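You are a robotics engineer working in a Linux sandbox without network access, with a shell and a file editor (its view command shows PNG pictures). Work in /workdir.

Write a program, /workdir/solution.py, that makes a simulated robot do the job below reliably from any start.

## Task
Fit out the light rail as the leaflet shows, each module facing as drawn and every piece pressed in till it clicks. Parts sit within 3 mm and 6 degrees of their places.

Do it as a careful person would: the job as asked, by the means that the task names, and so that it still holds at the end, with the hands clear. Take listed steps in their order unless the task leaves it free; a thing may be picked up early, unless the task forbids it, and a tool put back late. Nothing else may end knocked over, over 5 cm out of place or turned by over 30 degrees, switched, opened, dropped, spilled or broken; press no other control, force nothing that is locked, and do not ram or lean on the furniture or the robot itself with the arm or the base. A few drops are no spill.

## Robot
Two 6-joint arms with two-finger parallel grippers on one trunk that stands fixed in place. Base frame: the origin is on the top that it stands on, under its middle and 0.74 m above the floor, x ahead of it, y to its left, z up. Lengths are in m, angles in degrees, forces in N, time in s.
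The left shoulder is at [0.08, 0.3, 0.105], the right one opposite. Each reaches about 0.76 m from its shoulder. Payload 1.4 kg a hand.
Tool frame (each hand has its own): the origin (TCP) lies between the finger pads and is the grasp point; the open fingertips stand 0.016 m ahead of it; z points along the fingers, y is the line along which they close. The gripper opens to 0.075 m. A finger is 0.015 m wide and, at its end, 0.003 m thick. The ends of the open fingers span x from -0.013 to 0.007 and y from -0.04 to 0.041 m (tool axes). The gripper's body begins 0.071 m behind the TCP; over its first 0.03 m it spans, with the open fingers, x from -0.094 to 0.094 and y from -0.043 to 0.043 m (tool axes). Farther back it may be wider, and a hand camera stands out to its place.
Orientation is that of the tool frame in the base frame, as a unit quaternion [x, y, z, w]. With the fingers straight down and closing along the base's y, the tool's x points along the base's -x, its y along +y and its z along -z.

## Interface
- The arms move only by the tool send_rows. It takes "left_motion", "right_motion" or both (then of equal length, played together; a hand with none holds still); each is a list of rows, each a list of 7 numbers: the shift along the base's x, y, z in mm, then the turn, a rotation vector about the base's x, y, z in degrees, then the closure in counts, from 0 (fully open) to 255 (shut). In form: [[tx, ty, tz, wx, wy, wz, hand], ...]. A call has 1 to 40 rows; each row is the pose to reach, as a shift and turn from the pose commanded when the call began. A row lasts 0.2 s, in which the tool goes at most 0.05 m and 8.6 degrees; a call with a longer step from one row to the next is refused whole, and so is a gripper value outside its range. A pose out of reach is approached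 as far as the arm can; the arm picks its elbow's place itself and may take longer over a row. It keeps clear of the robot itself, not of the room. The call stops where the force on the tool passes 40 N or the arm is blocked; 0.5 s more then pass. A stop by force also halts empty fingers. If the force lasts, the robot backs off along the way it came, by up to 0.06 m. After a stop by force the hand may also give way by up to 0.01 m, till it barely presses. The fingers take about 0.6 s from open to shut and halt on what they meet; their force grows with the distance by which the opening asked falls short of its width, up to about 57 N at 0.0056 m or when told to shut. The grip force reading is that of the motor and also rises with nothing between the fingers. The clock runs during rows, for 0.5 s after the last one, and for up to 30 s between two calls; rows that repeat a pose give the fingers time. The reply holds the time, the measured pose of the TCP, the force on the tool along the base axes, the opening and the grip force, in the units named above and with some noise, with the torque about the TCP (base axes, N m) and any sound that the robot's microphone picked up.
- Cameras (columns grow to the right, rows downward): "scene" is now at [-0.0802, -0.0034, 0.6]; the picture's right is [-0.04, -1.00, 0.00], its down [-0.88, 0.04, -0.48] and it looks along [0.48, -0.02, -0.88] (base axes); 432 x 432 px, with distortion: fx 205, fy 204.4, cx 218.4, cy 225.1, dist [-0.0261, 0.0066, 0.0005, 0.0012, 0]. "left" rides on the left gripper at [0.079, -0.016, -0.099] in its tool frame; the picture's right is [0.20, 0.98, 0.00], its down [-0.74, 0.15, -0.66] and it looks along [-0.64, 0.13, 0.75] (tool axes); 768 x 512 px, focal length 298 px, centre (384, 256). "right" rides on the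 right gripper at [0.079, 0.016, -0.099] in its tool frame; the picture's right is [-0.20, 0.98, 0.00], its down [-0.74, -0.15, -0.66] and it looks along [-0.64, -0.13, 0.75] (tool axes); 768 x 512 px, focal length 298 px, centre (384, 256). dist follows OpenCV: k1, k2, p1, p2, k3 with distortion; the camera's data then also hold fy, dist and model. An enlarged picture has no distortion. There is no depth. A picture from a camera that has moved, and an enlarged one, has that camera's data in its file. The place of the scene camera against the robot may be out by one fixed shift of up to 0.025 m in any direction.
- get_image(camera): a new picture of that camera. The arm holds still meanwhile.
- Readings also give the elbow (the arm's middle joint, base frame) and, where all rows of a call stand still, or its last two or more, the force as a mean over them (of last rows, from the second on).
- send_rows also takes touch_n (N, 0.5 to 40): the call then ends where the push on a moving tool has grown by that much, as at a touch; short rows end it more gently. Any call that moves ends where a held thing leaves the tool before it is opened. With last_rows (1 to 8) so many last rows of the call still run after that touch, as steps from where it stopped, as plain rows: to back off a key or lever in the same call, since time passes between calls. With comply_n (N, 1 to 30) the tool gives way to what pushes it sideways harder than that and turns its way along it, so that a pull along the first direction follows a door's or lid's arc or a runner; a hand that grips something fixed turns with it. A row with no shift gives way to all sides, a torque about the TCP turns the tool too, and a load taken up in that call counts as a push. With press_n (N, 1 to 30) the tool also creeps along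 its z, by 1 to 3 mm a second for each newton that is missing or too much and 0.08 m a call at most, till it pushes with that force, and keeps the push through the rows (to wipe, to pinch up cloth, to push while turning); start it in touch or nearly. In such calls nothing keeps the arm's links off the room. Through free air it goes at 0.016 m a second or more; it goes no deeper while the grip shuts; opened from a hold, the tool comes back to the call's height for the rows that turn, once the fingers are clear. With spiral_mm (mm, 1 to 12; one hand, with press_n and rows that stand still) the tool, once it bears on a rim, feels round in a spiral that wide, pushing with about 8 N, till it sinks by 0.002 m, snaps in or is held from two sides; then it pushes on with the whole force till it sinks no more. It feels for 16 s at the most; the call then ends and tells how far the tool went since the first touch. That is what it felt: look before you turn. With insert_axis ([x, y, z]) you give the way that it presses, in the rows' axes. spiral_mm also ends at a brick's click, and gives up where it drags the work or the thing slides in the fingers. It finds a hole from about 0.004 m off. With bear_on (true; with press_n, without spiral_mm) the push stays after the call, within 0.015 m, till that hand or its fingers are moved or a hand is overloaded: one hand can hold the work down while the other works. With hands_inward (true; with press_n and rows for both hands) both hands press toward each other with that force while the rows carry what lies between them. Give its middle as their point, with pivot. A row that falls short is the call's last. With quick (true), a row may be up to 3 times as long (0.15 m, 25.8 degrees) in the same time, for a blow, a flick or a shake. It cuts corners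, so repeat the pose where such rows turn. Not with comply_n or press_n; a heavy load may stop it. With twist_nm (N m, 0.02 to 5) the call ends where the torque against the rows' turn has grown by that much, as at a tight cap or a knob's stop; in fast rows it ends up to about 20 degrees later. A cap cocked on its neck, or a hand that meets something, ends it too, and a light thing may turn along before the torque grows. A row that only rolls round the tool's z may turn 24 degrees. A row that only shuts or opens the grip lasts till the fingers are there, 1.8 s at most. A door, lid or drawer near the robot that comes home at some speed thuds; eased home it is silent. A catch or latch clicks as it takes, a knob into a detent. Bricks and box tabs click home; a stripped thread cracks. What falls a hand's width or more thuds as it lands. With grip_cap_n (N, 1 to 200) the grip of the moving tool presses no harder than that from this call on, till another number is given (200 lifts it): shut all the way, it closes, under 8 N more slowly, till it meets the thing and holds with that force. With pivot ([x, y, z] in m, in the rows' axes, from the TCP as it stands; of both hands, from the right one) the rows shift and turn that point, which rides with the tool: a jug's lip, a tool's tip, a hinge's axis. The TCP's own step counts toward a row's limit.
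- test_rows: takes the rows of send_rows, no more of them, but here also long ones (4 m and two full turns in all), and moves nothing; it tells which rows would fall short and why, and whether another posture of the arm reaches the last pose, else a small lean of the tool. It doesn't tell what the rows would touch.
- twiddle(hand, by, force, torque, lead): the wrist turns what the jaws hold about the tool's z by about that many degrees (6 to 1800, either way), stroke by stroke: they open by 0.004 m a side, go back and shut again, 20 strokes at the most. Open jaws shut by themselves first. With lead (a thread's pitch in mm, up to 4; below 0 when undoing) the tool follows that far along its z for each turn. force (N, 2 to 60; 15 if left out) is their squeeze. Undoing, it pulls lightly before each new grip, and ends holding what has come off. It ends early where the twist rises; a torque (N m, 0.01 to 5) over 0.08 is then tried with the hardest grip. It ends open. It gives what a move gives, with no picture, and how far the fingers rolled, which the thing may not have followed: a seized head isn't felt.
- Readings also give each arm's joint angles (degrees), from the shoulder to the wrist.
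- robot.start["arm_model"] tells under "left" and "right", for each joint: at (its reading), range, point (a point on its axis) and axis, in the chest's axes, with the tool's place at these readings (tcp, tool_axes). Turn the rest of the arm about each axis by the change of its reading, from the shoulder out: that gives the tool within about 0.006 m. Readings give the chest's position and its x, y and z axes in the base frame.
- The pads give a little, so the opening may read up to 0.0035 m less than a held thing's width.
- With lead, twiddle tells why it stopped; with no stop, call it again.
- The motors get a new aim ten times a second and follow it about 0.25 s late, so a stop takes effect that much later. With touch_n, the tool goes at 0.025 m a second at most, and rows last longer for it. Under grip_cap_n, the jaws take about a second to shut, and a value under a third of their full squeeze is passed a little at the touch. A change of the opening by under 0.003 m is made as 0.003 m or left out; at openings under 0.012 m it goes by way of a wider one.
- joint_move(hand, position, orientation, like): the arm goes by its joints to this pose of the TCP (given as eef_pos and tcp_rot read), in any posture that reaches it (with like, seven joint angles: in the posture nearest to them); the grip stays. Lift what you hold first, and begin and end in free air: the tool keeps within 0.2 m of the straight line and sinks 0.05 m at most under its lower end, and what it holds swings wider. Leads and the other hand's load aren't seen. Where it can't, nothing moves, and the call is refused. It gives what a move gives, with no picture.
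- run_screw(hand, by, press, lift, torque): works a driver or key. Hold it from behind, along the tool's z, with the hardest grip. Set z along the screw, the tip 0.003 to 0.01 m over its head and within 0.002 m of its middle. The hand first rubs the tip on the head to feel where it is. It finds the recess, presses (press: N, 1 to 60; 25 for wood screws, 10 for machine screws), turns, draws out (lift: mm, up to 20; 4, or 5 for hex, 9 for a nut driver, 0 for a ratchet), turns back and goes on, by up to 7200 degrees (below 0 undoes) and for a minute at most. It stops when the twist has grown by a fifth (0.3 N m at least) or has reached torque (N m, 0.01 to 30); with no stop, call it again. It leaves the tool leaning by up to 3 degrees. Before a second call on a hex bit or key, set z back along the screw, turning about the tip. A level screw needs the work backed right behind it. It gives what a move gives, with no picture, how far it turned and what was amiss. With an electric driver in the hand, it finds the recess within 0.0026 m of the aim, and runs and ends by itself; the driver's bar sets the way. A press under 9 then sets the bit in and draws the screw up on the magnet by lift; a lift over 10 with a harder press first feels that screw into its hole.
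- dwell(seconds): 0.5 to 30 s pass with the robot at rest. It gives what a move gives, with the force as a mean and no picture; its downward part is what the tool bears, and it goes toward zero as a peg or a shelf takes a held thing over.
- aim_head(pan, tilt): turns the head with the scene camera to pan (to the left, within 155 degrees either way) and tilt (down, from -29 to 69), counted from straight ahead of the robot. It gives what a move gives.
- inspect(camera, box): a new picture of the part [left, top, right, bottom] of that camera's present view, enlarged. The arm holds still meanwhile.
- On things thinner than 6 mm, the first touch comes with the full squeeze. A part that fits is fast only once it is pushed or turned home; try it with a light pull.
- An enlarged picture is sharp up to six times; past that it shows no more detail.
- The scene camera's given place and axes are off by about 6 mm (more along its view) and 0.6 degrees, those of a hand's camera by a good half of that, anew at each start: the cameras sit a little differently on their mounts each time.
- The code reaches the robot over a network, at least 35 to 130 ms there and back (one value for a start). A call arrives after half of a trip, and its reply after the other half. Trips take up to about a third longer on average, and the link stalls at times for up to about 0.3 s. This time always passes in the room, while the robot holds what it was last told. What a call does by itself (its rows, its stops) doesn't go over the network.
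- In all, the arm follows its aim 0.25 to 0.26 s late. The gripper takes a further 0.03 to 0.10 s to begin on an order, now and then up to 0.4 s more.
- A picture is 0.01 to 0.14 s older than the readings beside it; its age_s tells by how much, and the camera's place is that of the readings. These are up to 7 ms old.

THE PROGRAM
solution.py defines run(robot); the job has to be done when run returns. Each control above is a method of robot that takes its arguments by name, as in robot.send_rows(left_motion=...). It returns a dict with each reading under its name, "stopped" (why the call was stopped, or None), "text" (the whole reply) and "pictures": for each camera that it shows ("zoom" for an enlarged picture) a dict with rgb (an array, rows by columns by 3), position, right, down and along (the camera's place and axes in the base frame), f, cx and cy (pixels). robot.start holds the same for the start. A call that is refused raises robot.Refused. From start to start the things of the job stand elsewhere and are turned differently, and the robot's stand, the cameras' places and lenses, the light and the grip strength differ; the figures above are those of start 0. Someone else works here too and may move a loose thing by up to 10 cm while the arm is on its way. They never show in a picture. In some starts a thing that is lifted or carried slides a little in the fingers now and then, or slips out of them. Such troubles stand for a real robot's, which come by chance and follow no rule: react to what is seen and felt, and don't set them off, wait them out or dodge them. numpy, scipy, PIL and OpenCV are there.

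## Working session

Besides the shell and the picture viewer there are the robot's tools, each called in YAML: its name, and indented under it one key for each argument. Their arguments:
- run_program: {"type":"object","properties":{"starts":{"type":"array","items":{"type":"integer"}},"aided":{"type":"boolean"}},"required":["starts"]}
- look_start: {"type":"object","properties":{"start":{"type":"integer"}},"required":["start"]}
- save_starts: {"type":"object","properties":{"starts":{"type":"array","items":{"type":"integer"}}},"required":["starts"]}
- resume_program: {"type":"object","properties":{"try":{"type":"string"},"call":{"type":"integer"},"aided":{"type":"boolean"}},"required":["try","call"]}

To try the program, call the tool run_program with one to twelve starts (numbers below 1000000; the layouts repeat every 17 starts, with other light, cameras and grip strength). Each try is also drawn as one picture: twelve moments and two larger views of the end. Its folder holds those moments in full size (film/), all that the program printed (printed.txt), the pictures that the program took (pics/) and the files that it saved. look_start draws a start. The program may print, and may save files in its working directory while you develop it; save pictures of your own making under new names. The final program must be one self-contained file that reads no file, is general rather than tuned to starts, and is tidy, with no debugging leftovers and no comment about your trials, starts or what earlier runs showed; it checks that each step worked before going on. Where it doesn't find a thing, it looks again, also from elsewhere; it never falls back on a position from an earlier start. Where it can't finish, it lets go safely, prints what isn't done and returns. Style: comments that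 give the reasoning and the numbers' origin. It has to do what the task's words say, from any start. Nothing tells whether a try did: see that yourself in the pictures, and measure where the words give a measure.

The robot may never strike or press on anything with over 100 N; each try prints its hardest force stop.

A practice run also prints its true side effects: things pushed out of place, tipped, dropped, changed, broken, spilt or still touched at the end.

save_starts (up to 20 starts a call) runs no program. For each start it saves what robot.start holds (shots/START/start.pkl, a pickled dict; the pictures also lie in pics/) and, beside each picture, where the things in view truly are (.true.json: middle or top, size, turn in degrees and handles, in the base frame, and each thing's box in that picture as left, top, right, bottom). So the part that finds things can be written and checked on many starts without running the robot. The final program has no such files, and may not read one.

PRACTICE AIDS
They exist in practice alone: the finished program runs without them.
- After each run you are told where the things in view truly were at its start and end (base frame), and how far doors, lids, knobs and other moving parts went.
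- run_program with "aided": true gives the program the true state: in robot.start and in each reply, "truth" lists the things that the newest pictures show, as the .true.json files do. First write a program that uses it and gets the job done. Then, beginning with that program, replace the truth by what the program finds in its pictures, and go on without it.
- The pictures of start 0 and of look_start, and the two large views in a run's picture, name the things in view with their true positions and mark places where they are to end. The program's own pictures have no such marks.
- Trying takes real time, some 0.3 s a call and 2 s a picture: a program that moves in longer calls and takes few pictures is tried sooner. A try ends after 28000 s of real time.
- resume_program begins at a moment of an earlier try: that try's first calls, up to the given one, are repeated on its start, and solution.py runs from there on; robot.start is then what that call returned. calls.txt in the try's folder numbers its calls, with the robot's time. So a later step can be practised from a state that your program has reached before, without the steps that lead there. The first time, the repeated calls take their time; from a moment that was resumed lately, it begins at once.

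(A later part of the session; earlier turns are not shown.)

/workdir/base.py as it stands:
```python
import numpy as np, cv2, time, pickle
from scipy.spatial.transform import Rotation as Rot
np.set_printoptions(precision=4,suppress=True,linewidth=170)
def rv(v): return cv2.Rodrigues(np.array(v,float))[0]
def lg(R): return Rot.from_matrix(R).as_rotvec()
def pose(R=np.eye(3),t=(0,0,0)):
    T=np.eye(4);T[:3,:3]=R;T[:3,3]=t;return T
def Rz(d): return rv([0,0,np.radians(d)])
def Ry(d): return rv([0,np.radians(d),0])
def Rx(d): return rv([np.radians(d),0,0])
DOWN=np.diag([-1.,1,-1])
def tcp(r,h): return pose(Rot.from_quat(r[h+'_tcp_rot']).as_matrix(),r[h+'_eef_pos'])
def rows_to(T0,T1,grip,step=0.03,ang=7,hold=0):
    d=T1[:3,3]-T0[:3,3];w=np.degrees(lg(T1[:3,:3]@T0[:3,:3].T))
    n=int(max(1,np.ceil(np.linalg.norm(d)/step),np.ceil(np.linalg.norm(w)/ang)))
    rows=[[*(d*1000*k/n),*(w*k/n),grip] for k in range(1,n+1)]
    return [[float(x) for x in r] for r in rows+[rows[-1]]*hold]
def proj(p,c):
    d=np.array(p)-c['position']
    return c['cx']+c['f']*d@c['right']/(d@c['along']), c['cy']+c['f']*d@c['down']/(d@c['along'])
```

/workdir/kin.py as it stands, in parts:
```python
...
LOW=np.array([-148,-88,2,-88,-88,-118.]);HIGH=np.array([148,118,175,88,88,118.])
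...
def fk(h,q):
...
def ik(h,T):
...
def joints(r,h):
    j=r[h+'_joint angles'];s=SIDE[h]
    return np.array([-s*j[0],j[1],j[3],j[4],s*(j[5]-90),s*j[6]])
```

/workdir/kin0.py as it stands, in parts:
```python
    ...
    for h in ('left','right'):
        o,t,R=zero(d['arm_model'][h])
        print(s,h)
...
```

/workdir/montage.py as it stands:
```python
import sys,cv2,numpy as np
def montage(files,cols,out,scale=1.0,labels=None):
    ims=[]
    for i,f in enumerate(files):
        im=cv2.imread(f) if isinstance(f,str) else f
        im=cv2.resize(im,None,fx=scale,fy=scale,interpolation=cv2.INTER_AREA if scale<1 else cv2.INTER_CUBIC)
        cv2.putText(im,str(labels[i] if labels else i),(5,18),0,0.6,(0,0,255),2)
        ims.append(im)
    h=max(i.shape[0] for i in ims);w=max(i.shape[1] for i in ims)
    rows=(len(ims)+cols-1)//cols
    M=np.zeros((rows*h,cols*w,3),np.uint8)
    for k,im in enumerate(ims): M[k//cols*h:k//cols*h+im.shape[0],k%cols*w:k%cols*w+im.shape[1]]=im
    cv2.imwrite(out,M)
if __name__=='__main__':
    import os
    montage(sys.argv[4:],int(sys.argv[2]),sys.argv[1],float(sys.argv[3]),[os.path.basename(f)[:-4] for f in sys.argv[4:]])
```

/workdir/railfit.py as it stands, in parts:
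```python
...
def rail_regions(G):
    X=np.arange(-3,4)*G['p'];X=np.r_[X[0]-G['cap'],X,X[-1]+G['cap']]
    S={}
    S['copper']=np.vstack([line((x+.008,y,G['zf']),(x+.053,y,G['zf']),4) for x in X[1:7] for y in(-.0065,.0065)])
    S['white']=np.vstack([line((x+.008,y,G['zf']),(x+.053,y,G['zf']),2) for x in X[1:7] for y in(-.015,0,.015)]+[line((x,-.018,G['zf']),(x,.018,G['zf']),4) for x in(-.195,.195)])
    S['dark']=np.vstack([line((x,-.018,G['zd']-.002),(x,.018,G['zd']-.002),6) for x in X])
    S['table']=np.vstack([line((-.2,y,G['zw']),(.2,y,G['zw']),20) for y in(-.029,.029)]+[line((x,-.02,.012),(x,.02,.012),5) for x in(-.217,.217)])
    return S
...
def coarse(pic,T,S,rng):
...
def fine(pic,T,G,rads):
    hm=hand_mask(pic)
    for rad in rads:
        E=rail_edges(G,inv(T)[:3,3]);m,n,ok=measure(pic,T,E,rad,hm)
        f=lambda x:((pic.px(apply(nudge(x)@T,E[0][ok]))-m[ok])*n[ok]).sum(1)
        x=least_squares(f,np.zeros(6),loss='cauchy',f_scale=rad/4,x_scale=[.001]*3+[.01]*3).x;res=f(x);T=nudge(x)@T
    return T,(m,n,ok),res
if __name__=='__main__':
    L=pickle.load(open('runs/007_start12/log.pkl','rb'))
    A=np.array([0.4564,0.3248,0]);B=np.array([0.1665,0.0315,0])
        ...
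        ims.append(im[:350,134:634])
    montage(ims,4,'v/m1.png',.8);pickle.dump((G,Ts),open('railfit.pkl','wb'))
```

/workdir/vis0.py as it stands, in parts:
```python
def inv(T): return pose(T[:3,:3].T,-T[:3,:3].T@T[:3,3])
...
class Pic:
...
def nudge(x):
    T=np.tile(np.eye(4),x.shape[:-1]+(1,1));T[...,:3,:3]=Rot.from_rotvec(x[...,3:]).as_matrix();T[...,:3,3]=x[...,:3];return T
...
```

View /workdir/v/m1.png

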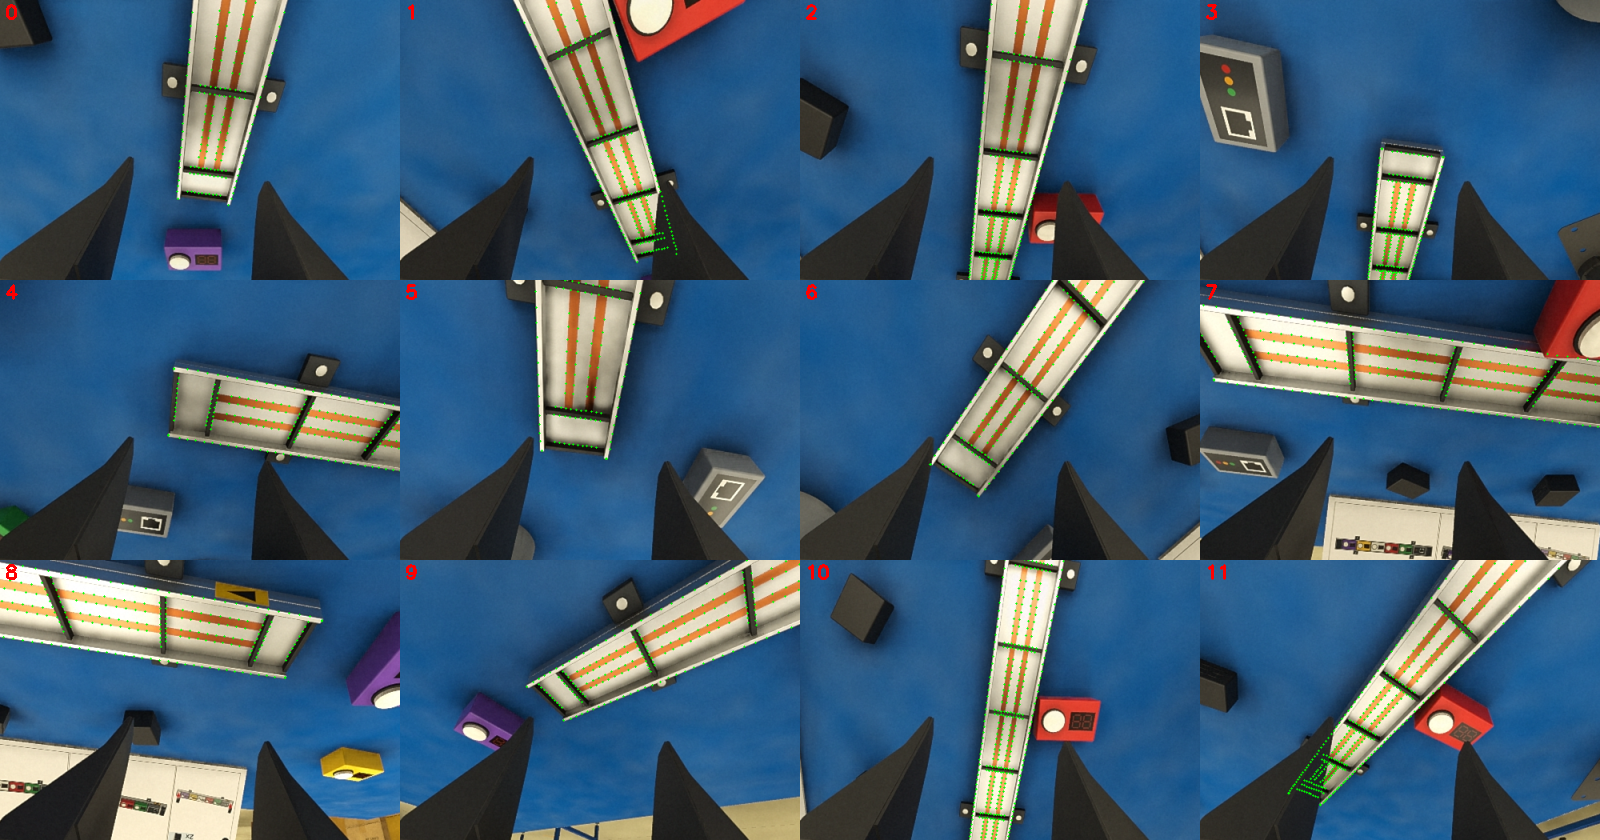

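```bash
cd /workdir; cat > t.py <<'E'
exec(open('base.py').read());exec(open('kin.py').read());exec(open('vis0.py').read())
from scipy.optimize import least_squares
G,Ts=pickle.load(open('railfit.pkl','rb'));L=pickle.load(open('runs/007_start12/log.pkl','rb'))[::2]
for T in Ts: T[:3,3]*=62/61
pics=[Pic(l[1]) for l in L]
Ms=[inv(l[2])@p.T for l,p in zip(L,pics)]
print(Ms[0],np.std(Ms,0))
M=np.mean(Ms,0);u,_,vt=np.linalg.svd(M[:3,:3]);M[:3,:3]=u@vt;print(repr(M))
qs=[ik('left',p.T@inv(M)) for p in pics]
W0=pics[2].T@Ts[2];W0=pose(Rz(np.degrees(np.arctan2(W0[1,0],W0[0,0]))),[*W0[:2,3],0])
def res(x,mode):
    W=W0@nudge(np.r_[x[:3],0,0,x[3]]);out=[]
    for q,T in zip(qs,Ts):
        dq=x[4:10].copy()
        F=fk('left',q+dq)
        if mode>=1:
            reach=np.hypot(*(F[:2,3]-[.06,.3]));dq[1]+=x[16]*(reach-.3)*10;dq[2]+=x[17]*(reach-.3)*10
        if mode>=2: dq+=x[18:24]*(q-np.mean(qs,0))/50
        F=fk('left',q+dq)@nudge(x[10:16])
        E=inv(F)@W@inv(T)@inv(M)
        out.append(np.r_[E[:3,3]*1000,np.degrees(lg(E[:3,:3]))*2])
    return np.array(out)
for mode in (0,1,2):
    f=lambda x:np.r_[res(x,mode).ravel(),x[4:10]/3*.5,x[10:13]/.003*.5,x[13:16]/.007*.5,x[16:]*.5,x[2]/.003*.5]
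    x=least_squares(f,np.zeros(24),x_scale=np.r_[[.001]*3,.01,[1]*6,[.001]*3,[.01]*3,[1]*8]).x
    print(mode,x);r=res(x,mode);r[:,3:]/=2;print(r.round(2) if mode==0 else '',r.std(0))
print((W0@nudge(np.r_[x[:3],0,0,x[3]]))[:3,3])
E
python3 t.py
```

```text
[[ 0.2024 -0.7395 -0.642   0.08  ]
 [ 0.9793  0.1525  0.1332 -0.0157]
 [-0.0006 -0.6557  0.755  -0.0991]
 [ 0.      0.      0.      1.    ]] [[0.001  0.0005 0.0006 0.0006]
 [0.0002 0.001  0.001  0.0007]
 [0.0011 0.0006 0.0006 0.0002]
 [0.     0.     0.     0.    ]]
array([[ 0.2031, -0.7389, -0.6425,  0.0794],
       [ 0.9792,  0.1531,  0.1334, -0.0164],
       [-0.0003, -0.6562,  0.7546, -0.0995],
       [ 0.    ,  0.    ,  0.    ,  1.    ]])
0 [-0.0012  0.0074  0.0001 -0.0755  0.0001 -0.3946  0.9554 -1.8924 -0.8222 -4.2677 -0.0026  0.0005 -0.0015  0.0019  0.0031  0.0012  0.      0.      0.      0.      0.
  0.      0.      0.    ]
[[ 0.71 -0.19 -1.03  0.23  0.02  0.24]
 [ 0.05  0.52 -0.88  0.09 -0.05 -0.11]
 [ 0.05 -0.11 -1.   -0.07 -0.26 -0.01]
 [ 0.58 -0.05  0.83 -0.31 -0.64 -0.06]
 [ 0.38  0.39  1.18 -0.61  0.11 -0.16]
 [ 0.58 -0.14  1.75  0.34  0.62 -0.08]
 [-0.96  0.54  2.32  0.01  0.19 -0.29]
 [ 0.16 -0.68 -0.35 -0.26  0.3   0.5 ]
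 [-0.83  0.02 -0.54  0.09 -0.04  0.11]
 [-0.66 -0.23 -0.4   0.12  0.34 -0.09]
 [-0.42 -0.31 -0.9   0.53 -0.5   0.01]
 [ 0.29  0.24 -1.02 -0.12 -0.   -0.04]] [0.5537 0.3477 1.147  0.2941 0.3395 0.196 ]
1 [-0.0013  0.0077 -0.0016 -0.0748 -0.0004 -0.1384  1.0381 -2.1219 -0.8021 -4.1818 -0.0024  0.0006 -0.0013  0.0026  0.0023  0.002  -0.3867  0.1183  0.      0.      0.
  0.      0.      0.    ]
 [0.4336 0.389  1.0607 0.2874 0.3221 0.2006]
2 [-0.0013  0.0096  0.0005 -0.0742 -0.      0.1047 -0.5416 -0.7807 -0.7973 -4.165  -0.0021  0.0006  0.0021  0.002   0.0019  0.0017 -0.7154  0.5323 -0.2741  0.9157  0.8647
 -0.2815 -0.4667  0.0498]
 [0.3975 0.3901 0.8181 0.281  0.2662 0.1905]
[0.312  0.1874 0.0005]
```

```bash
cd /workdir
cat > exp.py <<'E'
def run(robot):
    r=robot.start;h='left'
    log=[]
    def go(T,grip=0):
        nonlocal r
        q0=ik(h,tcp(r,h));q1=ik(h,T);T0=tcp(r,h)
        assert np.all(q1>LOW) and np.all(q1<HIGH),q1
        n=int(np.abs(q1-q0).max()/5)+2
        rows=[]
        for k in range(1,n+1):
            M=fk(h,q0+(q1-q0)*k/n);M[2,3]+=0.04*np.sin(np.pi*k/n);rows.append([*((M-T0)[:3,3]*1000),*np.degrees(lg(M[:3,:3]@T0[:3,:3].T)),grip])
        r=robot.send_rows(left_motion=[[float(x) for x in w] for w in rows+rows[-1:]*2])
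    def snap(tag,box=None):
        c=robot.inspect(camera=h,box=box)['pictures']['zoom'] if box else robot.get_image(camera=h)['pictures'][h]
        log.append((tag,c,tcp(r,h),joints(r,h)));return c
    for name,p,views in (('red',[0.264, 0.224, 0.016],((-38,0),(52,0),(-100,15),(0,-25))),('cap',[0.358, 0.04, 0.011],((15,0),(-75,20),(-130,0),(50,20))),('feed',[0.221, -0.057, 0.013],((42,0),(-48,10),(-138,0),(-90,-25)))):
        for yaw,tilt in views:
            R=Rz(yaw)@Ry(-tilt)@DOWN
            try: go(pose(R,np.array(p)+[0,0,0.05]-R[:,0]*0.02))
            except AssertionError as e: print(name,yaw,e);continue
            c=snap((name,p));u,v=proj(p,c);v=max(v,81)
            snap((name,p),[int(u-120),int(v-80),int(u+120),int(v+80)])
    pickle.dump(log,open('log.pkl','wb'))
E
cat base.py kin.py exp.py > solution.py
```

```text
(no output)
```

run_program:
  starts: [12]
  aided: true

```text
start 12: the program ran to its end; ended at 49 s after 33 calls; force stops 0; side effects: none; picture: runs/008_start12/film.png
truly, at the start (base frame, m): feed module middle [0.221, -0.057, 0.013], turned -138.0 degrees; green light module middle [0.17, -0.197, 0.016], turned -19.0 degrees; red light module middle [0.264, 0.224, 0.016], turned -38.0 degrees; white light module middle [-0.059, 0.134, 0.016], turned 137.0 degrees; yellow light module middle [0.681, 0.337, 0.016], turned -141.0 degrees; purple light module middle [0.51, 0.389, 0.016], turned -35.0 degrees; end cap middle [0.471, 0.166, 0.011], turned 56.0 degrees; end cap middle [0.358, 0.04, 0.011], turned 105.0 degrees; light rail leaflet middle [0.557, -0.009, 0.133], turned -138.0 degrees
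truly, at the end (base frame, m): feed module middle [0.221, -0.057, 0.013], turned -138.0 degrees; green light module middle [0.17, -0.197, 0.016], turned -19.0 degrees; white light module middle [-0.059, 0.134, 0.016], turned 137.0 degrees; yellow light module middle [0.681, 0.337, 0.016], turned -141.0 degrees; purple light module middle [0.51, 0.389, 0.016], turned -35.0 degrees; end cap middle [0.358, 0.04, 0.011], turned 105.0 degrees; light rail leaflet middle [0.557, -0.009, 0.133], turned -138.0 degrees
feed -90 [-71.646       nan      nan      nan   7.6474 -16.735 ]
```

```bash
cd /workdir; cat > t.py <<'E'
from base import *
from montage import montage
L=pickle.load(open('runs/008_start12/log.pkl','rb'))
montage([np.ascontiguousarray(l[1]['rgb'][:,64:704,::-1]) for l in L[1::2]],4,'v/m1.png',.65)
E
python3 t.py
```

```text
(no output)
```

View /workdir/v/m1.png

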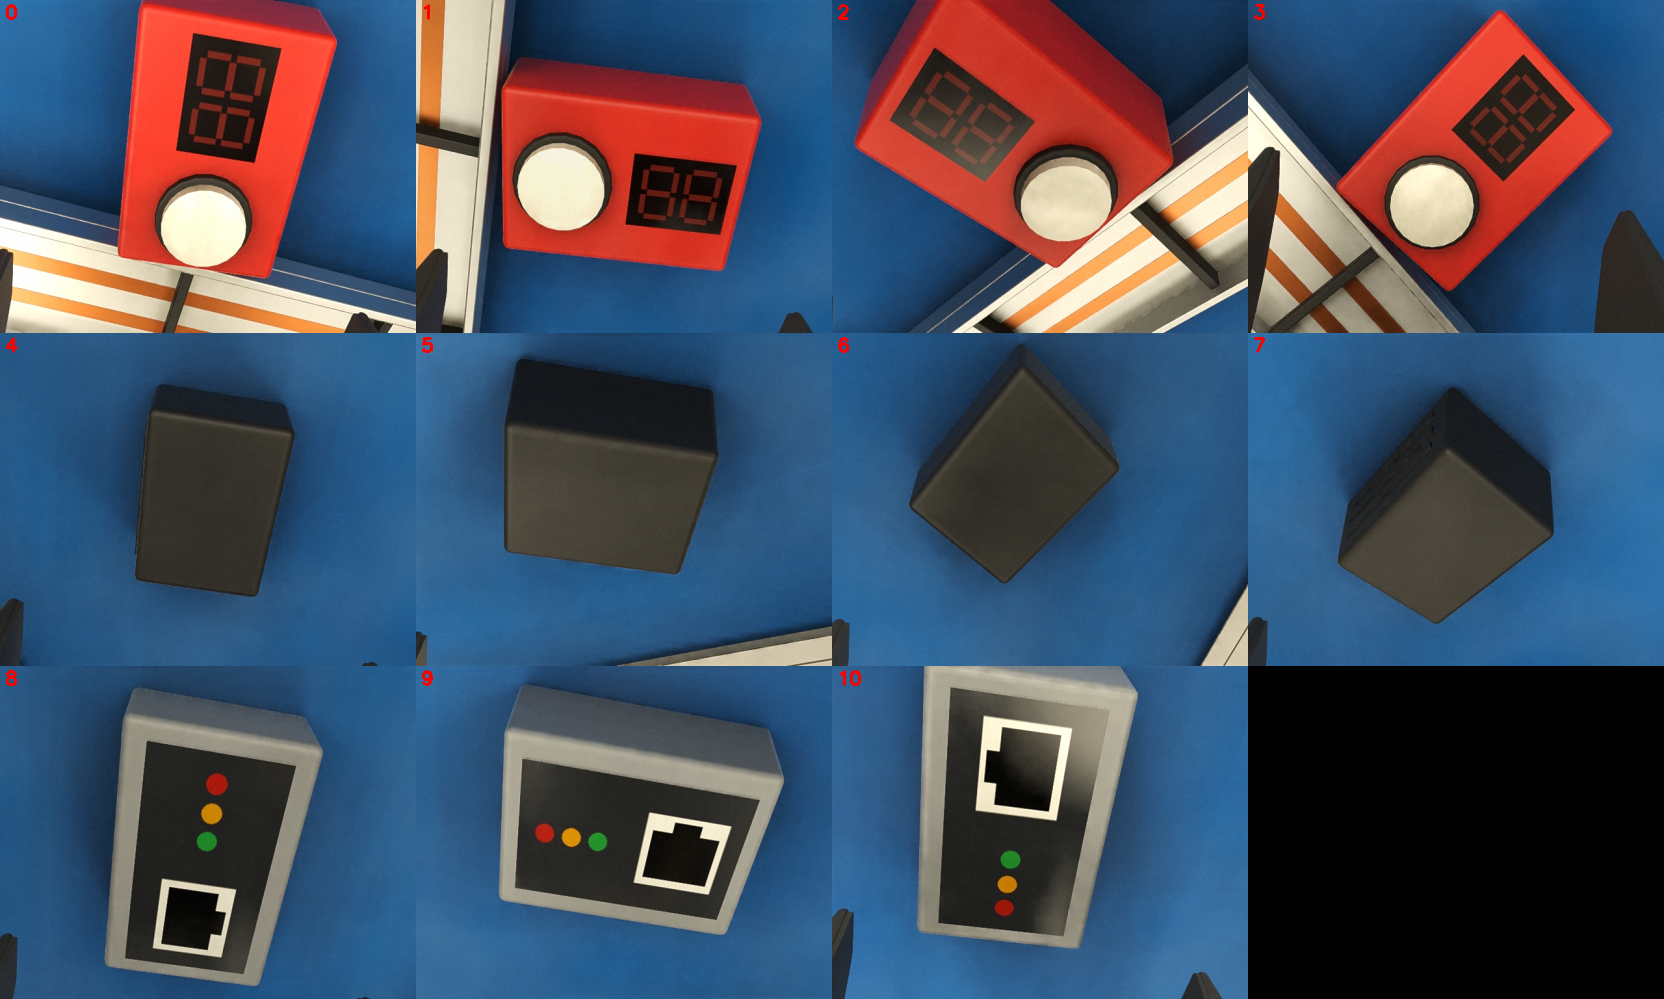

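```bash
mkdir -p /workdir/src; cd /workdir; cat > src/a_geom.py <<'E'
import cv2
import numpy as np
from scipy.optimize import least_squares
from scipy.spatial.transform import Rotation

# ------------------------------------------------------------------ poses
# A pose is a 4 x 4 matrix. Most helpers also take stacks of them.

X, Y, Z = np.eye(3)


def turn(axis, degrees):
    """Rotation matrices about the axis with this index."""
    a = np.radians(degrees)
    R = np.zeros(np.shape(a) + (3, 3))
    i, j = (axis + 1) % 3, (axis + 2) % 3
    R[..., axis, axis] = 1
    R[..., i, i] = R[..., j, j] = np.cos(a)
    R[..., j, i] = np.sin(a)
    R[..., i, j] = -np.sin(a)
    return R


def pose(R=np.eye(3), t=(0, 0, 0)):
    T = np.zeros(np.broadcast_shapes(np.shape(R)[:-2], np.shape(t)[:-1]) + (4, 4))
    T[..., :3, :3], T[..., :3, 3], T[..., 3, 3] = R, t, 1
    return T


def shift(x=0.0, y=0.0, z=0.0):
    return pose(t=(x, y, z))


def flat(x, y, yaw):
    """A pose on the bench top."""
    return pose(turn(2, yaw), np.stack(np.broadcast_arrays(x, y, 0.0), -1))


def inv(T):
    Rt = np.swapaxes(T[..., :3, :3], -1, -2)
    return pose(Rt, -(Rt @ T[..., :3, 3:])[..., 0])


def apply(T, P):
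    """Points P carried by the pose T, or by each pose of a stack."""
    t = T[..., None, :3, 3] if T.ndim > 2 else T[:3, 3]
    return np.asarray(P) @ np.swapaxes(T[..., :3, :3], -1, -2) + t


def nudge(x):
    """The pose for six numbers: a shift (m) and a rotation vector (rad)."""
    x = np.asarray(x, float)
    return pose(Rotation.from_rotvec(x[..., 3:]).as_matrix(), x[..., :3])


def gap(A, B):
    """The six numbers that lead from pose A to pose B, in A's axes."""
    T = inv(A) @ B
    return np.concatenate([T[..., :3, 3], Rotation.from_matrix(T[..., :3, :3]).as_rotvec()], -1)


def spread(mm, degrees):
    """Standard deviations for such six numbers."""
    return np.r_[np.broadcast_to(mm, 3) / 1000, np.radians(np.broadcast_to(degrees, 3))]


def heading(v):
    return np.degrees(np.arctan2(v[..., 1], v[..., 0]))


def norm(v):
    return np.linalg.norm(v, axis=-1)


def unit(v):
    return v / (norm(v)[..., None] + 1e-12)


def ramp(x, zero, one):
    return np.clip((x - zero) / (one - zero), 0, 1)


def line(a, b, n):
    """The middles of n equal pieces of the line from a to b."""
    t = (np.arange(n)[:, None] + 0.5) / n
    return np.array(a) * (1 - t) + np.array(b) * t


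# ------------------------------------------------------------------ the arm
# Lengths and limits are those of robot.start["arm_model"], written out so that the inverse has a
# closed form. Joints, the same for both arms: swing, shoulder, elbow, wrist pitch, wrist side, roll.

SIDE = {"left": 1, "right": -1}
UPPER_ARM = 0.264
FOREARM = np.array([0.245, 0, 0.06])
WRIST_LINK = 0.074
WRIST_TO_TCP = np.array([0.044, 0, 0.1663])
LOWEST = np.array([-148, -88, 16, -88, -88, -118.0])     # the elbow is straight at 14
HIGHEST = np.array([148, 118, 175, 88, 88, 118.0])
DOWN = np.diag([-1.0, 1, -1])


def arm_foot(side):
    return np.array([0.06, 0.3 * SIDE[side], 0.0])


def arm_frames(side, q):
    """Poses of the upper arm, the forearm, the wrist link, the wrist and the tool."""
    q = np.asarray(q, float)
    swing = turn(2, q[..., 0])
    upper = pose(swing @ turn(1, q[..., 1]), arm_foot(side) + swing @ [0.02, 0, 0.105])
    fore = upper @ pose(turn(1, q[..., 2] - 90), UPPER_ARM * Z)
    link = fore @ pose(turn(1, q[..., 3] - 90), FOREARM)
    wrist = link @ pose(turn(0, q[..., 4]), -WRIST_LINK * Z)
    tool = wrist @ pose(turn(2, q[..., 5]) @ DOWN) @ pose(t=WRIST_TO_TCP)
    return upper, fore, link, wrist, tool


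def forward(side, q):
    return arm_frames(side, q)[-1]


def inverse(side, T):
    """Joint angles, elbow up, for tool poses; not a number where a pose is too far."""
    w = T[..., :3, 3] - T[..., :3, :3] @ WRIST_TO_TCP - arm_foot(side) - 0.105 * Z
    swing = heading(w)
    R = turn(2, -swing) @ T[..., :3, :3]
    aside = np.degrees(np.arcsin(np.clip(R[..., 1, 2], -1, 1)))
    pitch = np.degrees(np.arctan2(-R[..., 0, 2], -R[..., 2, 2]))
    roll = heading((turn(0, -aside) @ turn(1, -pitch) @ R @ DOWN)[..., 0])
    out = norm(w[..., :2]) - 0.02 + WRIST_LINK * np.sin(np.radians(pitch))
    up = w[..., 2] + WRIST_LINK * np.cos(np.radians(pitch))
    a, b = UPPER_ARM, norm(FOREARM)
    with np.errstate(invalid="ignore"):
        bend = np.arccos((out ** 2 + up ** 2 - a * a - b * b) / (2 * a * b))
    shoulder = np.degrees(np.arctan2(out, up) - np.arctan2(b * np.sin(bend), a + b * np.cos(bend)))
    elbow = np.degrees(bend + np.arctan2(FOREARM[2], FOREARM[0]))
    return np.stack([swing, shoulder, elbow, pitch + 180 - shoulder - elbow, aside, roll], -1)


def slack(q):
    """Degrees left to the nearest joint limit."""
    return np.nan_to_num(np.minimum(q - LOWEST, HIGHEST - q).min(-1), nan=-99)

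E
cat > vis1.py <<'E'
class Picture:
    def __init__(self, data):
        self.rgb = data["rgb"].astype(np.float32)
        self.f, self.centre = data["f"], np.array([data["cx"], data["cy"]]) - 0.5
        axes = Rotation.from_matrix(np.c_[data["right"], data["down"], data["along"]])
        self.T = pose(axes.as_matrix(), data["position"])
        self.maps = {}
    def pixels(self, P):
        return self.centre + self.f * P[..., :2] / np.maximum(P[..., 2:], 1e-3)
    def map(self, name, blur=0):
        if (name, blur) not in self.maps:
            if blur: m = cv2.GaussianBlur(self.map(name), (0, 0), blur)
            else: m = COLOURS[name](*cv2.split(cv2.GaussianBlur(self.rgb, (0, 0), 0.7))).astype(np.float32)
            self.maps[name, blur] = m
        return self.maps[name, blur]
def blueness(r,b): return (b - r) / (b + r + 20)
COLOURS = {
 "bench": lambda r,g,b: ramp(blueness(r,b),.25,.42)*ramp(g/(r+5),1,1.3)*ramp(b/(g+5),.95,1.15),
 "copper": lambda r,g,b: ramp(blueness(r,b),-.18,-.35)*ramp(g/(r+5),.3,.42)*ramp(g/(r+5),.87,.77),
 "white": lambda r,g,b: ramp(np.minimum(r,b),70,140)*ramp(g/(r+5),.75,.85),
 "dark": lambda r,g,b: ramp(np.maximum(r,g),115,80)*ramp(abs(blueness(r,b)),.42,.25),
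 "grey": lambda r,g,b: ramp(abs(blueness(r,b)),.35,.2)*ramp(g,35,65)*ramp(g,215,180),
 "red": lambda r,g,b: ramp((r-np.maximum(g,b))/(r+30),.35,.5),
 "light": lambda r,g,b: g/200,
}
def sample(image, uv, fill=np.nan):
    out = cv2.remap(image, uv.reshape(-1, uv.shape[-2], 2).astype(np.float32), None, cv2.INTER_LINEAR, borderMode=cv2.BORDER_CONSTANT, borderValue=(fill,)*3)
    return out.reshape(uv.shape[:-1] + image.shape[2:])
def measure(pic,T,E,reach):
    P,D,O,col,tag=E
    uv=pic.pixels(apply(T,P));t=pic.pixels(apply(T,P+D*1e-4))-uv;n=unit(np.c_[t[:,1],-t[:,0]])
    n*=np.sign(((pic.pixels(apply(T,P+O*1e-4))-uv)*n).sum(1))[:,None]
    s=np.arange(-reach-2,reach+2.01,.5);at=uv[:,None]+n[:,None]*s[:,None]
    rgb=sample(pic.rgb,at);cl=np.zeros(at.shape[:2])
    for c in set(col): cl[col==c]=sample(pic.map(c),at[col==c])
    step=norm(rgb[:,1:-3]-rgb[:,3:-1])*0+norm(rgb[:,:-4]-rgb[:,4:])
    ok=np.isfinite(step).all(1);step=np.nan_to_num(step)
    gate=np.nan_to_num(cl[:,:-8]-cl[:,8:])
    mid=step[:,2:-2];peak=(mid>=step[:,1:-3])&(mid>=step[:,3:-1])
    gain=mid*np.clip(gate,0,.6)*peak;i=gain.argmax(1);a=np.arange(len(P))
    y0,y1,y2=step[a,i+1],step[a,i+2],step[a,i+3]
    off=s[i+4]+.25*(y0-y2)/(y0-2*y1+y2-1e-9)
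    return uv+n*off[:,None],n,ok&(gain[a,i]>3)
def outline(half,r,eye,colour,add):
    h=np.array(half)-r
    for k in range(3):
        i,j=(k+1)%3,(k+2)%3;d=np.eye(3)[k]
        for a in(-1,1):
            for b in(-1,1):
                c=np.zeros(3);c[i],c[j]=a*h[i],b*h[j]
                m=unit(np.cross(d,c-eye));m*=np.sign(m@c)
                if m[i]*a>=0 and m[j]*b>=0: add(line(c-d*(h[k]-.001),c+d*(h[k]-.001),int(h[k]/.0015))+r*m,d,m,colour,'sil'+('b' if c[2]<0 else 't' if c[2]>0 else 'v'))
def rect(x0,x1,y,z,s,colour,add,tag):
    for x,o in((x0,-1),(x1,1)): add(line((x,-y+.001,z),(x,y-.001,z),8),Y,X*o*s,colour,tag)
    for o in(-1,1): add(line((x0+.001,o*y,z),(x1-.001,o*y,z),10),X,Y*o*s,colour,tag)
def arc(x,z,r,mid,half,s,colour,add,tag):
    for a in np.radians(mid+np.linspace(-half,half,16)):
        o=np.array([np.cos(a),np.sin(a),0]);add([np.array([x,0,z])+r*o],np.cross(Z,o),o*s,colour,tag)
def part_edges(name,g,eye):
    E=[]
    def add(P,d,o,c,tag): E.extend((p,d,o,c,tag) for p in P)
    if name=='red':
        outline((.029,g['hy'],g['hz']),g['r'],eye,'red',add)
        rect(g['d0'],g['d1'],g['dy'],g['hz'],-1,'red',add,'disp')
        a=heading(eye-X*g['bx'])
        arc(g['bx'],g['hz']+g['bh'],g['br'],a+180,95,1,'white',add,'but')
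        arc(g['bx'],g['hz'],g['rr'],a,80,-1,'red',add,'ring')
    elif name=='feed':
        outline((.029,g['hy'],g['hz']),g['r'],eye,'grey',add)
        rect(g['l0'],g['l1'],g['ly'],g['hz'],-1,'light',add,'lab')
        rect(g['j0'],g['j1'],g['jy'],g['hz'],1,'light',add,'jack')
    else: outline((g['hx'],.02,g['hz']),g['r'],eye,'dark',add)
    return [np.array(a) for a in zip(*E)]
E
cat > partfit.py <<'E'
exec(open('src/a_geom.py').read());exec(open('vis1.py').read())
import pickle;from montage import montage
np.set_printoptions(precision=4,suppress=True,linewidth=170)
L=pickle.load(open('runs/008_start12/log.pkl','rb'))
M=np.array([[ 0.2031, -0.7389, -0.6425,  0.0794],[ 0.9792,  0.1531,  0.1334, -0.0164],[-0.0003, -0.6562,  0.7546, -0.0995],[0,0,0,1]])
dq=np.array([0,-0.3946,0.9554,-1.8924,-0.8222,-4.2677]);dl=nudge([-0.0026,0.0005,-0.0015,0.0019,0.0031,0.0012])
GS={'red':dict(hy=.02,hz=.013,r=.0015,d0=-.025,d1=-.002,dy=.009,bx=.014,bh=.0065,br=.01,rr=.012),'feed':dict(hy=.02,hz=.013,r=.0015,l0=-.025,l1=.025,ly=.015,j0=-.02,j1=-.004,jy=.008),'cap':dict(hx=.011,hz=.015,r=.0015)}
W={'red':pose(turn(2,-38),[0.264, 0.224, 0.013]),'feed':pose(turn(2,-138),[0.221, -0.057, 0.013]),'cap':pose(turn(2,105)@turn(1,90),[0.358, 0.04, 0.011])}
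ims=[];out={}
for name,G in GS.items():
    pics=[Picture(l[1]) for l in L if l[0][0]==name];raw=[l[1] for l in L if l[0][0]==name]
    Ts=[]
    for p in pics[::2]:
        C=forward('left',inverse('left',p.T@inv(M))+dq)@dl@M;T=inv(C)@W[name];T0=T
        for reach in(12,8,5,3):
            E=part_edges(name,G,inv(T)[:3,3]);m,n,ok=measure(p,T,E,reach)
            f=lambda x:np.r_[((p.pixels(apply(T@nudge(x),E[0][ok]))-m[ok])*n[ok]).sum(1),x[3:]*100]
            T=T@nudge(least_squares(f,np.zeros(6),loss='cauchy',f_scale=reach/3,x_scale=spread(1,1)).x)
        Ts.append(T)
    names=list(G)
    for reach in(5,4,3,2,2):
        Ms=[]
        for i,p in enumerate(pics):
            T=Ts[i//2];eye=inv(T)[:3,3];E=part_edges(name,G,eye);Ms.append((eye,measure(p,T,E,reach*(3 if i%2 else 1)),E))
        def f(x):
            g=dict(zip(names,x));o=[]
            for i,p in enumerate(pics):
                eye,(m,n,ok),E=Ms[i];P=part_edges(name,g,eye)[0]
                if len(P)!=len(ok): P=E[0]
                o.append(((p.pixels(apply(Ts[i//2]@nudge(x[len(names)+i//2*6:][:6]),P[ok]))-m[ok])*n[ok]).sum(1))
            return np.concatenate(o)
        x=least_squares(f,np.r_[list(G.values()),np.zeros(6*len(Ts))],loss='cauchy',f_scale=reach/4,x_scale=.001,max_nfev=10).x
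        res=f(x);tags=np.concatenate([E[4][m[2]] for _,m,E in Ms])
        G.update(zip(names,x));Ts=[T@nudge(x[len(names)+i*6:][:6]) for i,T in enumerate(Ts)]
    print(name,{k:round(float(v)*1000,2) for k,v in G.items()},{str(t):(round(np.median(res[tags==t]),2).item(),round(np.median(abs(res[tags==t])),2).item()) for t in set(tags)})
    out[name]=Ts
    for i,T in enumerate(Ts):
        C=forward('left',inverse('left',pics[2*i].T@inv(M))+dq)@dl@M;e=gap(W[name],C@T);print(e[:3]*1000,np.degrees(e[3:]))
        im=np.ascontiguousarray(raw[2*i+1]['rgb'][...,::-1])
        for u in pics[2*i+1].pixels(apply(T,part_edges(name,G,inv(T)[:3,3])[0])): cv2.circle(im,tuple(u.round().astype(int)),2,(0,255,0),-1)
        ims.append(im[:,64:704])
montage(ims,4,'v/m1.png',.5);pickle.dump(out,open('partfit.pkl','wb'))
E
time python3 partfit.py
```

```text
red {'hy': 20.04, 'hz': 12.96, 'r': 1.79, 'd0': -25.41, 'd1': -1.54, 'dy': 8.93, 'bx': 14.47, 'bh': 4.84, 'br': 10.02, 'rr': 11.71} {'but': (-0.07, 0.15), 'silb': (-0.07, 0.16), 'disp': (-0.06, 0.15), 'silv': (-0.09, 0.18), 'silt': (-0.05, 0.2), 'ring': (-0.02, 0.16)}
[ 1.4996  3.0133 -0.5222] [-0.0017  0.3945 -0.6095]
[ 0.7869  3.773  -1.1897] [-0.2399  0.0861 -0.269 ]
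[ 1.1159  2.6356 -0.9531] [ 0.0897  0.4348 -0.5369]
[-0.1408  3.1795  0.4809] [-0.3937  0.7528 -0.3399]
feed {'hy': 19.99, 'hz': 13.1, 'r': 1.75, 'l0': -24.97, 'l1': 24.95, 'ly': 14.96, 'j0': -21.04, 'j1': -2.82, 'jy': 8.52} {'jack': (-0.05, 0.14), 'silb': (0.01, 0.12), 'lab': (-0.02, 0.14), 'silv': (-0.17, 0.19), 'silt': (0.1, 0.15)}
[-1.7915  0.1554  2.9881] [ 0.5075 -0.8962 -0.4647]
[-1.4768  1.2106  3.3265] [ 0.1412 -0.5148 -0.4737]
[-0.7224  0.4018  4.1622] [ 0.2999 -0.3739 -0.5633]Traceback (most recent call last):
  File "/workdir/partfit.py", line 32, in <module>
    x=least_squares(f,np.r_[list(G.values()),np.zeros(6*len(Ts))],loss='cauchy',f_scale=reach/4,x_scale=.001,max_nfev=10).x
      ~~~~~~~~~~~~~^^^^^^^^^^^^^^^^^^^^^^^^^^^^^^^^^^^^^^^^^^^^^^^^^^^^^^^^^^^^^^^^^^^^^^^^^^^^^^^^^^^^^^^^^^^^^^^^^^^^^^
    return func(*args, **kwargs)
    result = trf(vector_fun.fun, vector_fun.jac, x0, f0, J0, lb, ub, ftol, xtol,
                 gtol, max_nfev, x_scale, loss_function, tr_solver,
                 tr_options.copy(), verbose, callback=callback_wrapped)
    return trf_no_bounds(
        fun, jac, x0, f0, J0, ftol, xtol, gtol, max_nfev, x_scale,
        loss_function, tr_solver, tr_options, verbose, callback=callback)
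    f_new = fun(x_new)
    self._update_fun()
    ~~~~~~~~~~~~~~~~^^
    self.f = self.fun_wrapped(xp_copy(self.x))
             ~~~~~~~~~~~~~~~~^^^^^^^^^^^^^^^^^
    return np.atleast_1d(self.fun(x))
                         ~~~~~~~~^^^
    return self.f(x, *self.args, **self.kwargs)
           ~~~~~~^^^^^^^^^^^^^^^^^^^^^^^^^^^^^^
  File "/workdir/partfit.py", line 28, in f
    eye,(m,n,ok),E=Ms[i];P=part_edges(name,g,eye)[0]
                           ~~~~~~~~~~~~~~~~~~~~~~^^^
IndexError: list index out of range

real	0m14.587s
user	0m19.760s
sys	0m0.147s
```

View /workdir/v/m1.png

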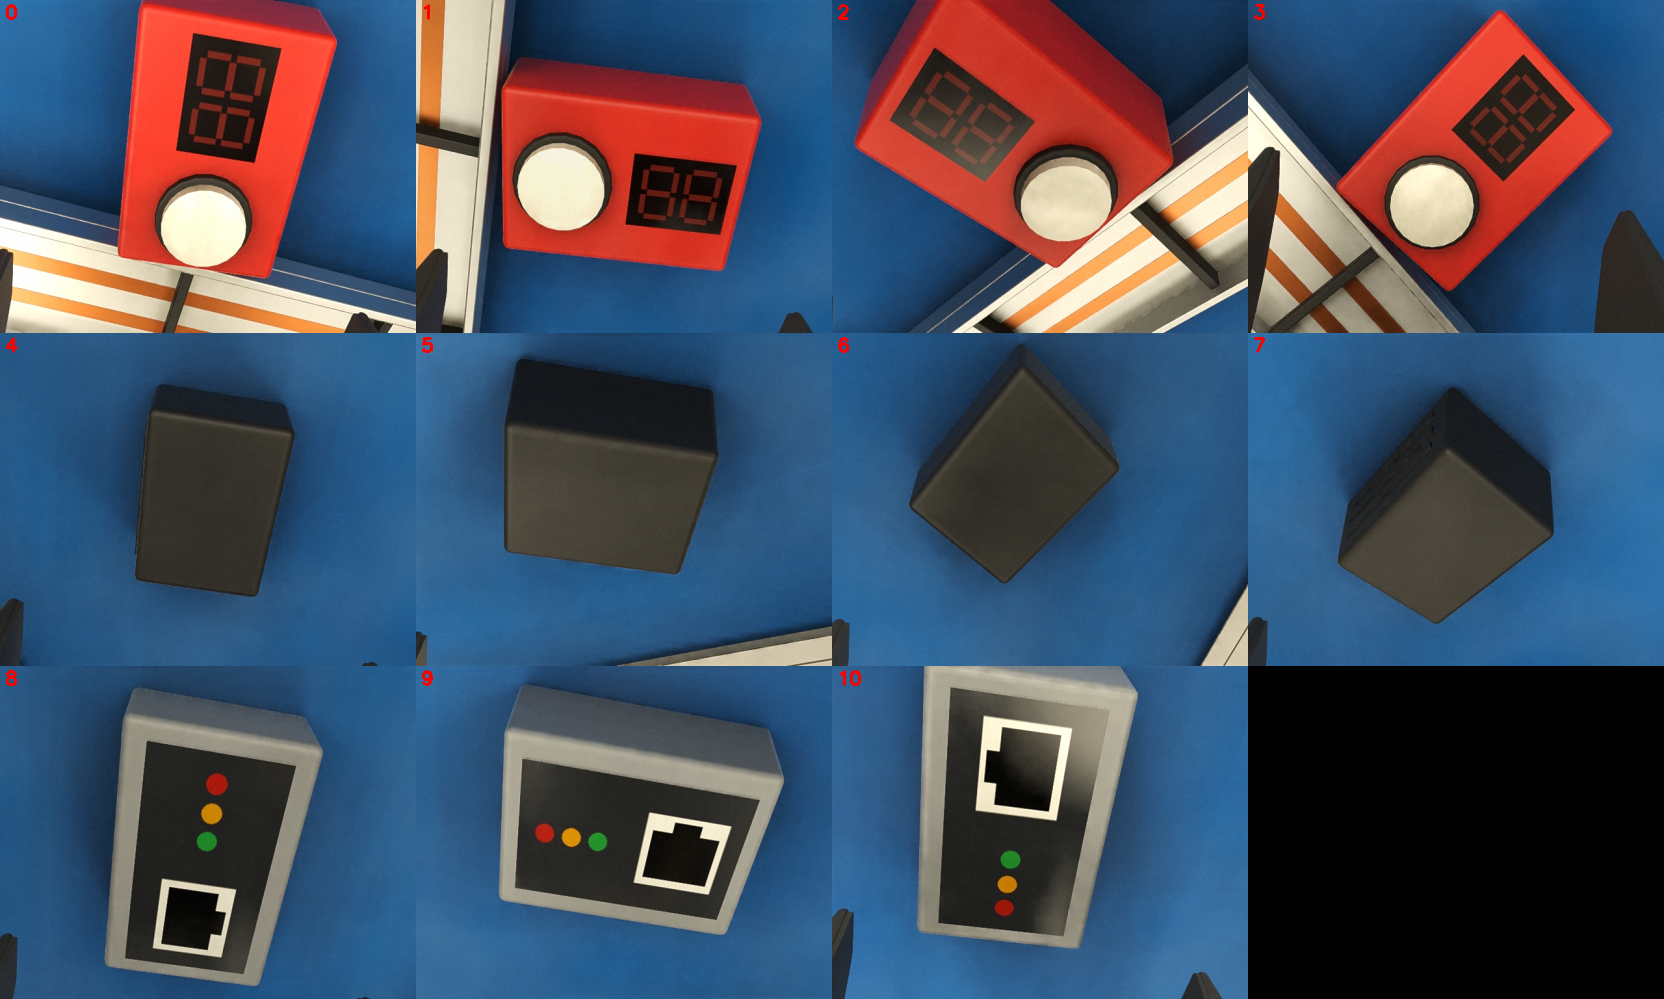

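```bash
cd /workdir; rm -f v/*; cat > t.py <<'E'
src=open('partfit.py').read().split('ims=[];out')[0];exec(src)
pics=[Picture(l[1]) for l in L if l[0][0]=='cap']
for p in pics[::2]:
    C=forward('left',inverse('left',p.T@inv(M))+dq)@dl@M;T=inv(C)@W['cap']
    for reach in(12,8,5,3):
        E=part_edges('cap',GS['cap'],inv(T)[:3,3]);m,n,ok=measure(p,T,E,reach)
        f=lambda x:np.r_[((p.pixels(apply(T@nudge(x),E[0][ok]))-m[ok])*n[ok]).sum(1),x[3:]*100]
        x=least_squares(f,np.zeros(6),loss='cauchy',f_scale=reach/3,x_scale=spread(1,1)).x;T=T@nudge(x)
        print(ok.sum(),len(ok),x,np.abs(f(x)).mean())
    u=p.pixels(T[:3,3]).astype(int);print(p.rgb[u[1],u[0]])
E
python3 t.py
```

```text
54 54 [-0.0028 -0.0014 -0.0011  0.0038 -0.004  -0.0061] 3.103021085089888
54 54 [-0.0003  0.0001 -0.     -0.0014 -0.0018 -0.0046] 0.5933457928744137
54 54 [ 0.     -0.      0.      0.0001 -0.0011 -0.0041] 0.5669388192237621
54 54 [ 0.0002 -0.0001  0.     -0.0003  0.0001 -0.0034] 0.561252269419128
[68. 64. 53.]
54 54 [-0.0023 -0.0006 -0.0007  0.0052  0.0021  0.0018] 2.914578001630193
54 54 [ 0.0001  0.     -0.      0.0026  0.0016  0.0013] 0.49265359206294546
54 54 [ 0.      0.     -0.      0.0013  0.0015  0.0014] 0.4850036778281822
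54 54 [ 0.0001 -0.     -0.0001  0.0011  0.0011  0.0007] 0.4602213500922415
[74. 67. 58.]
54 54 [-0.0032 -0.0016 -0.0006  0.007  -0.0103  0.0009] 2.3777696598310736
54 54 [ 0.0001  0.     -0.      0.0015 -0.0074 -0.0002] 0.35662426355822296
54 54 [ 0.0001 -0.     -0.      0.0005 -0.0059  0.0003] 0.3392670160899875
54 54 [-0.     -0.     -0.      0.     -0.0047  0.0011] 0.3235461480821178
[61. 58. 48.]
53 54 [-0.0021 -0.0035  0.0002 -0.0036  0.0063 -0.0005] 4.820023064742643
54 54 [-0.0003  0.0003 -0.0002  0.0008  0.0051  0.0046] 0.39511565152061484
54 54 [-0.0001  0.     -0.      0.0003  0.0039  0.0038] 0.3749364546668615
54 54 [-0.0001  0.     -0.     -0.0006  0.0033  0.0028] 0.36047176558101446
[88. 82. 69.]
```

```bash
cd /workdir; sed -i 's/int(h\[k\]\/.0015))/10)/' vis1.py; sed -i "s/hx=.011,hz=.015,r=.0015/hx=.011,hz=.015,r=.0018/" partfit.py; python3 partfit.py | tail -5; cat > t.py <<'E'
src=open('railfit.py').read().split("if __name__")[0];exec(src)
G,_=pickle.load(open('railfit.pkl','rb'));Tp=pickle.load(open('partfit.pkl','rb'))['red']
L=[l for l in pickle.load(open('runs/008_start12/log.pkl','rb')) if l[0][0]=='red']
A=np.array([0.4564,0.3248,0]);B=np.array([0.1665,0.0315,0])
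TR=pose(Rz(np.degrees(np.arctan2(*(B-A)[1::-1]))),(A+B)/2);rng=np.random.default_rng(0)
Tr=[]
for l in L[::2]:
    pic=Pic(l[1]);T=coarse(pic,inv(pic.T)@TR,rail_regions(G),rng);Tr.append(fine(pic,T,G,(8,5,3,2,2))[0])
for s in (61,61.5,62,62.5,63):
    rel=np.array([T[:3,:3].T@(P[:3,3]-T[:3,3]*s/61) for T,P in zip(Tr,Tp)])*1000
    print(s,rel.mean(0),rel.std(0))
    if s==62: print(rel)
for T,P in zip(Tr,Tp): print(np.degrees(lg(T[:3,:3].T@P[:3,:3])))
E
python3 t.py
```

```text
cap {'hx': 11.03, 'hz': 15.5, 'r': 1.75} {'silt': (0.01, 0.13), 'silv': (-0.03, 0.1), 'silb': (-0.03, 0.21)}
[-0.914  -2.0197 -0.9904] [ 0.2326 -0.025   0.0713]
[-1.5079 -0.6595 -1.3426] [0.333  0.8697 0.1548]
[-1.5921 -1.217  -0.994 ] [ 0.253   0.4405 -0.2948]
[-1.3125 -3.9814  0.7018] [-0.0216  0.4158 -0.1848]
61 [  4.3375 -55.0826  11.0897] [0.587  0.4591 0.2097]
61.5 [  4.4583 -55.734   12.414 ] [0.2366 0.2182 0.1496]
62 [  4.5791 -56.3853  13.7383] [0.1423 0.0433 0.132 ]
[[  4.6359 -56.3843  13.5614]
 [  4.6494 -56.3152  13.667 ]
 [  4.3357 -56.4269  13.8267]
 [  4.6955 -56.4148  13.8981]]
62.5 [  4.6999 -57.0367  15.0625] [0.4872 0.2714 0.1707]
63 [  4.8207 -57.688   16.3868] [0.8411 0.5127 0.2397]
[-0.5403  0.5173 96.7878]
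[-0.3484  0.0656 96.7165]
[-0.5535  0.8319 96.8075]
[-0.5982  0.5543 96.8171]
```

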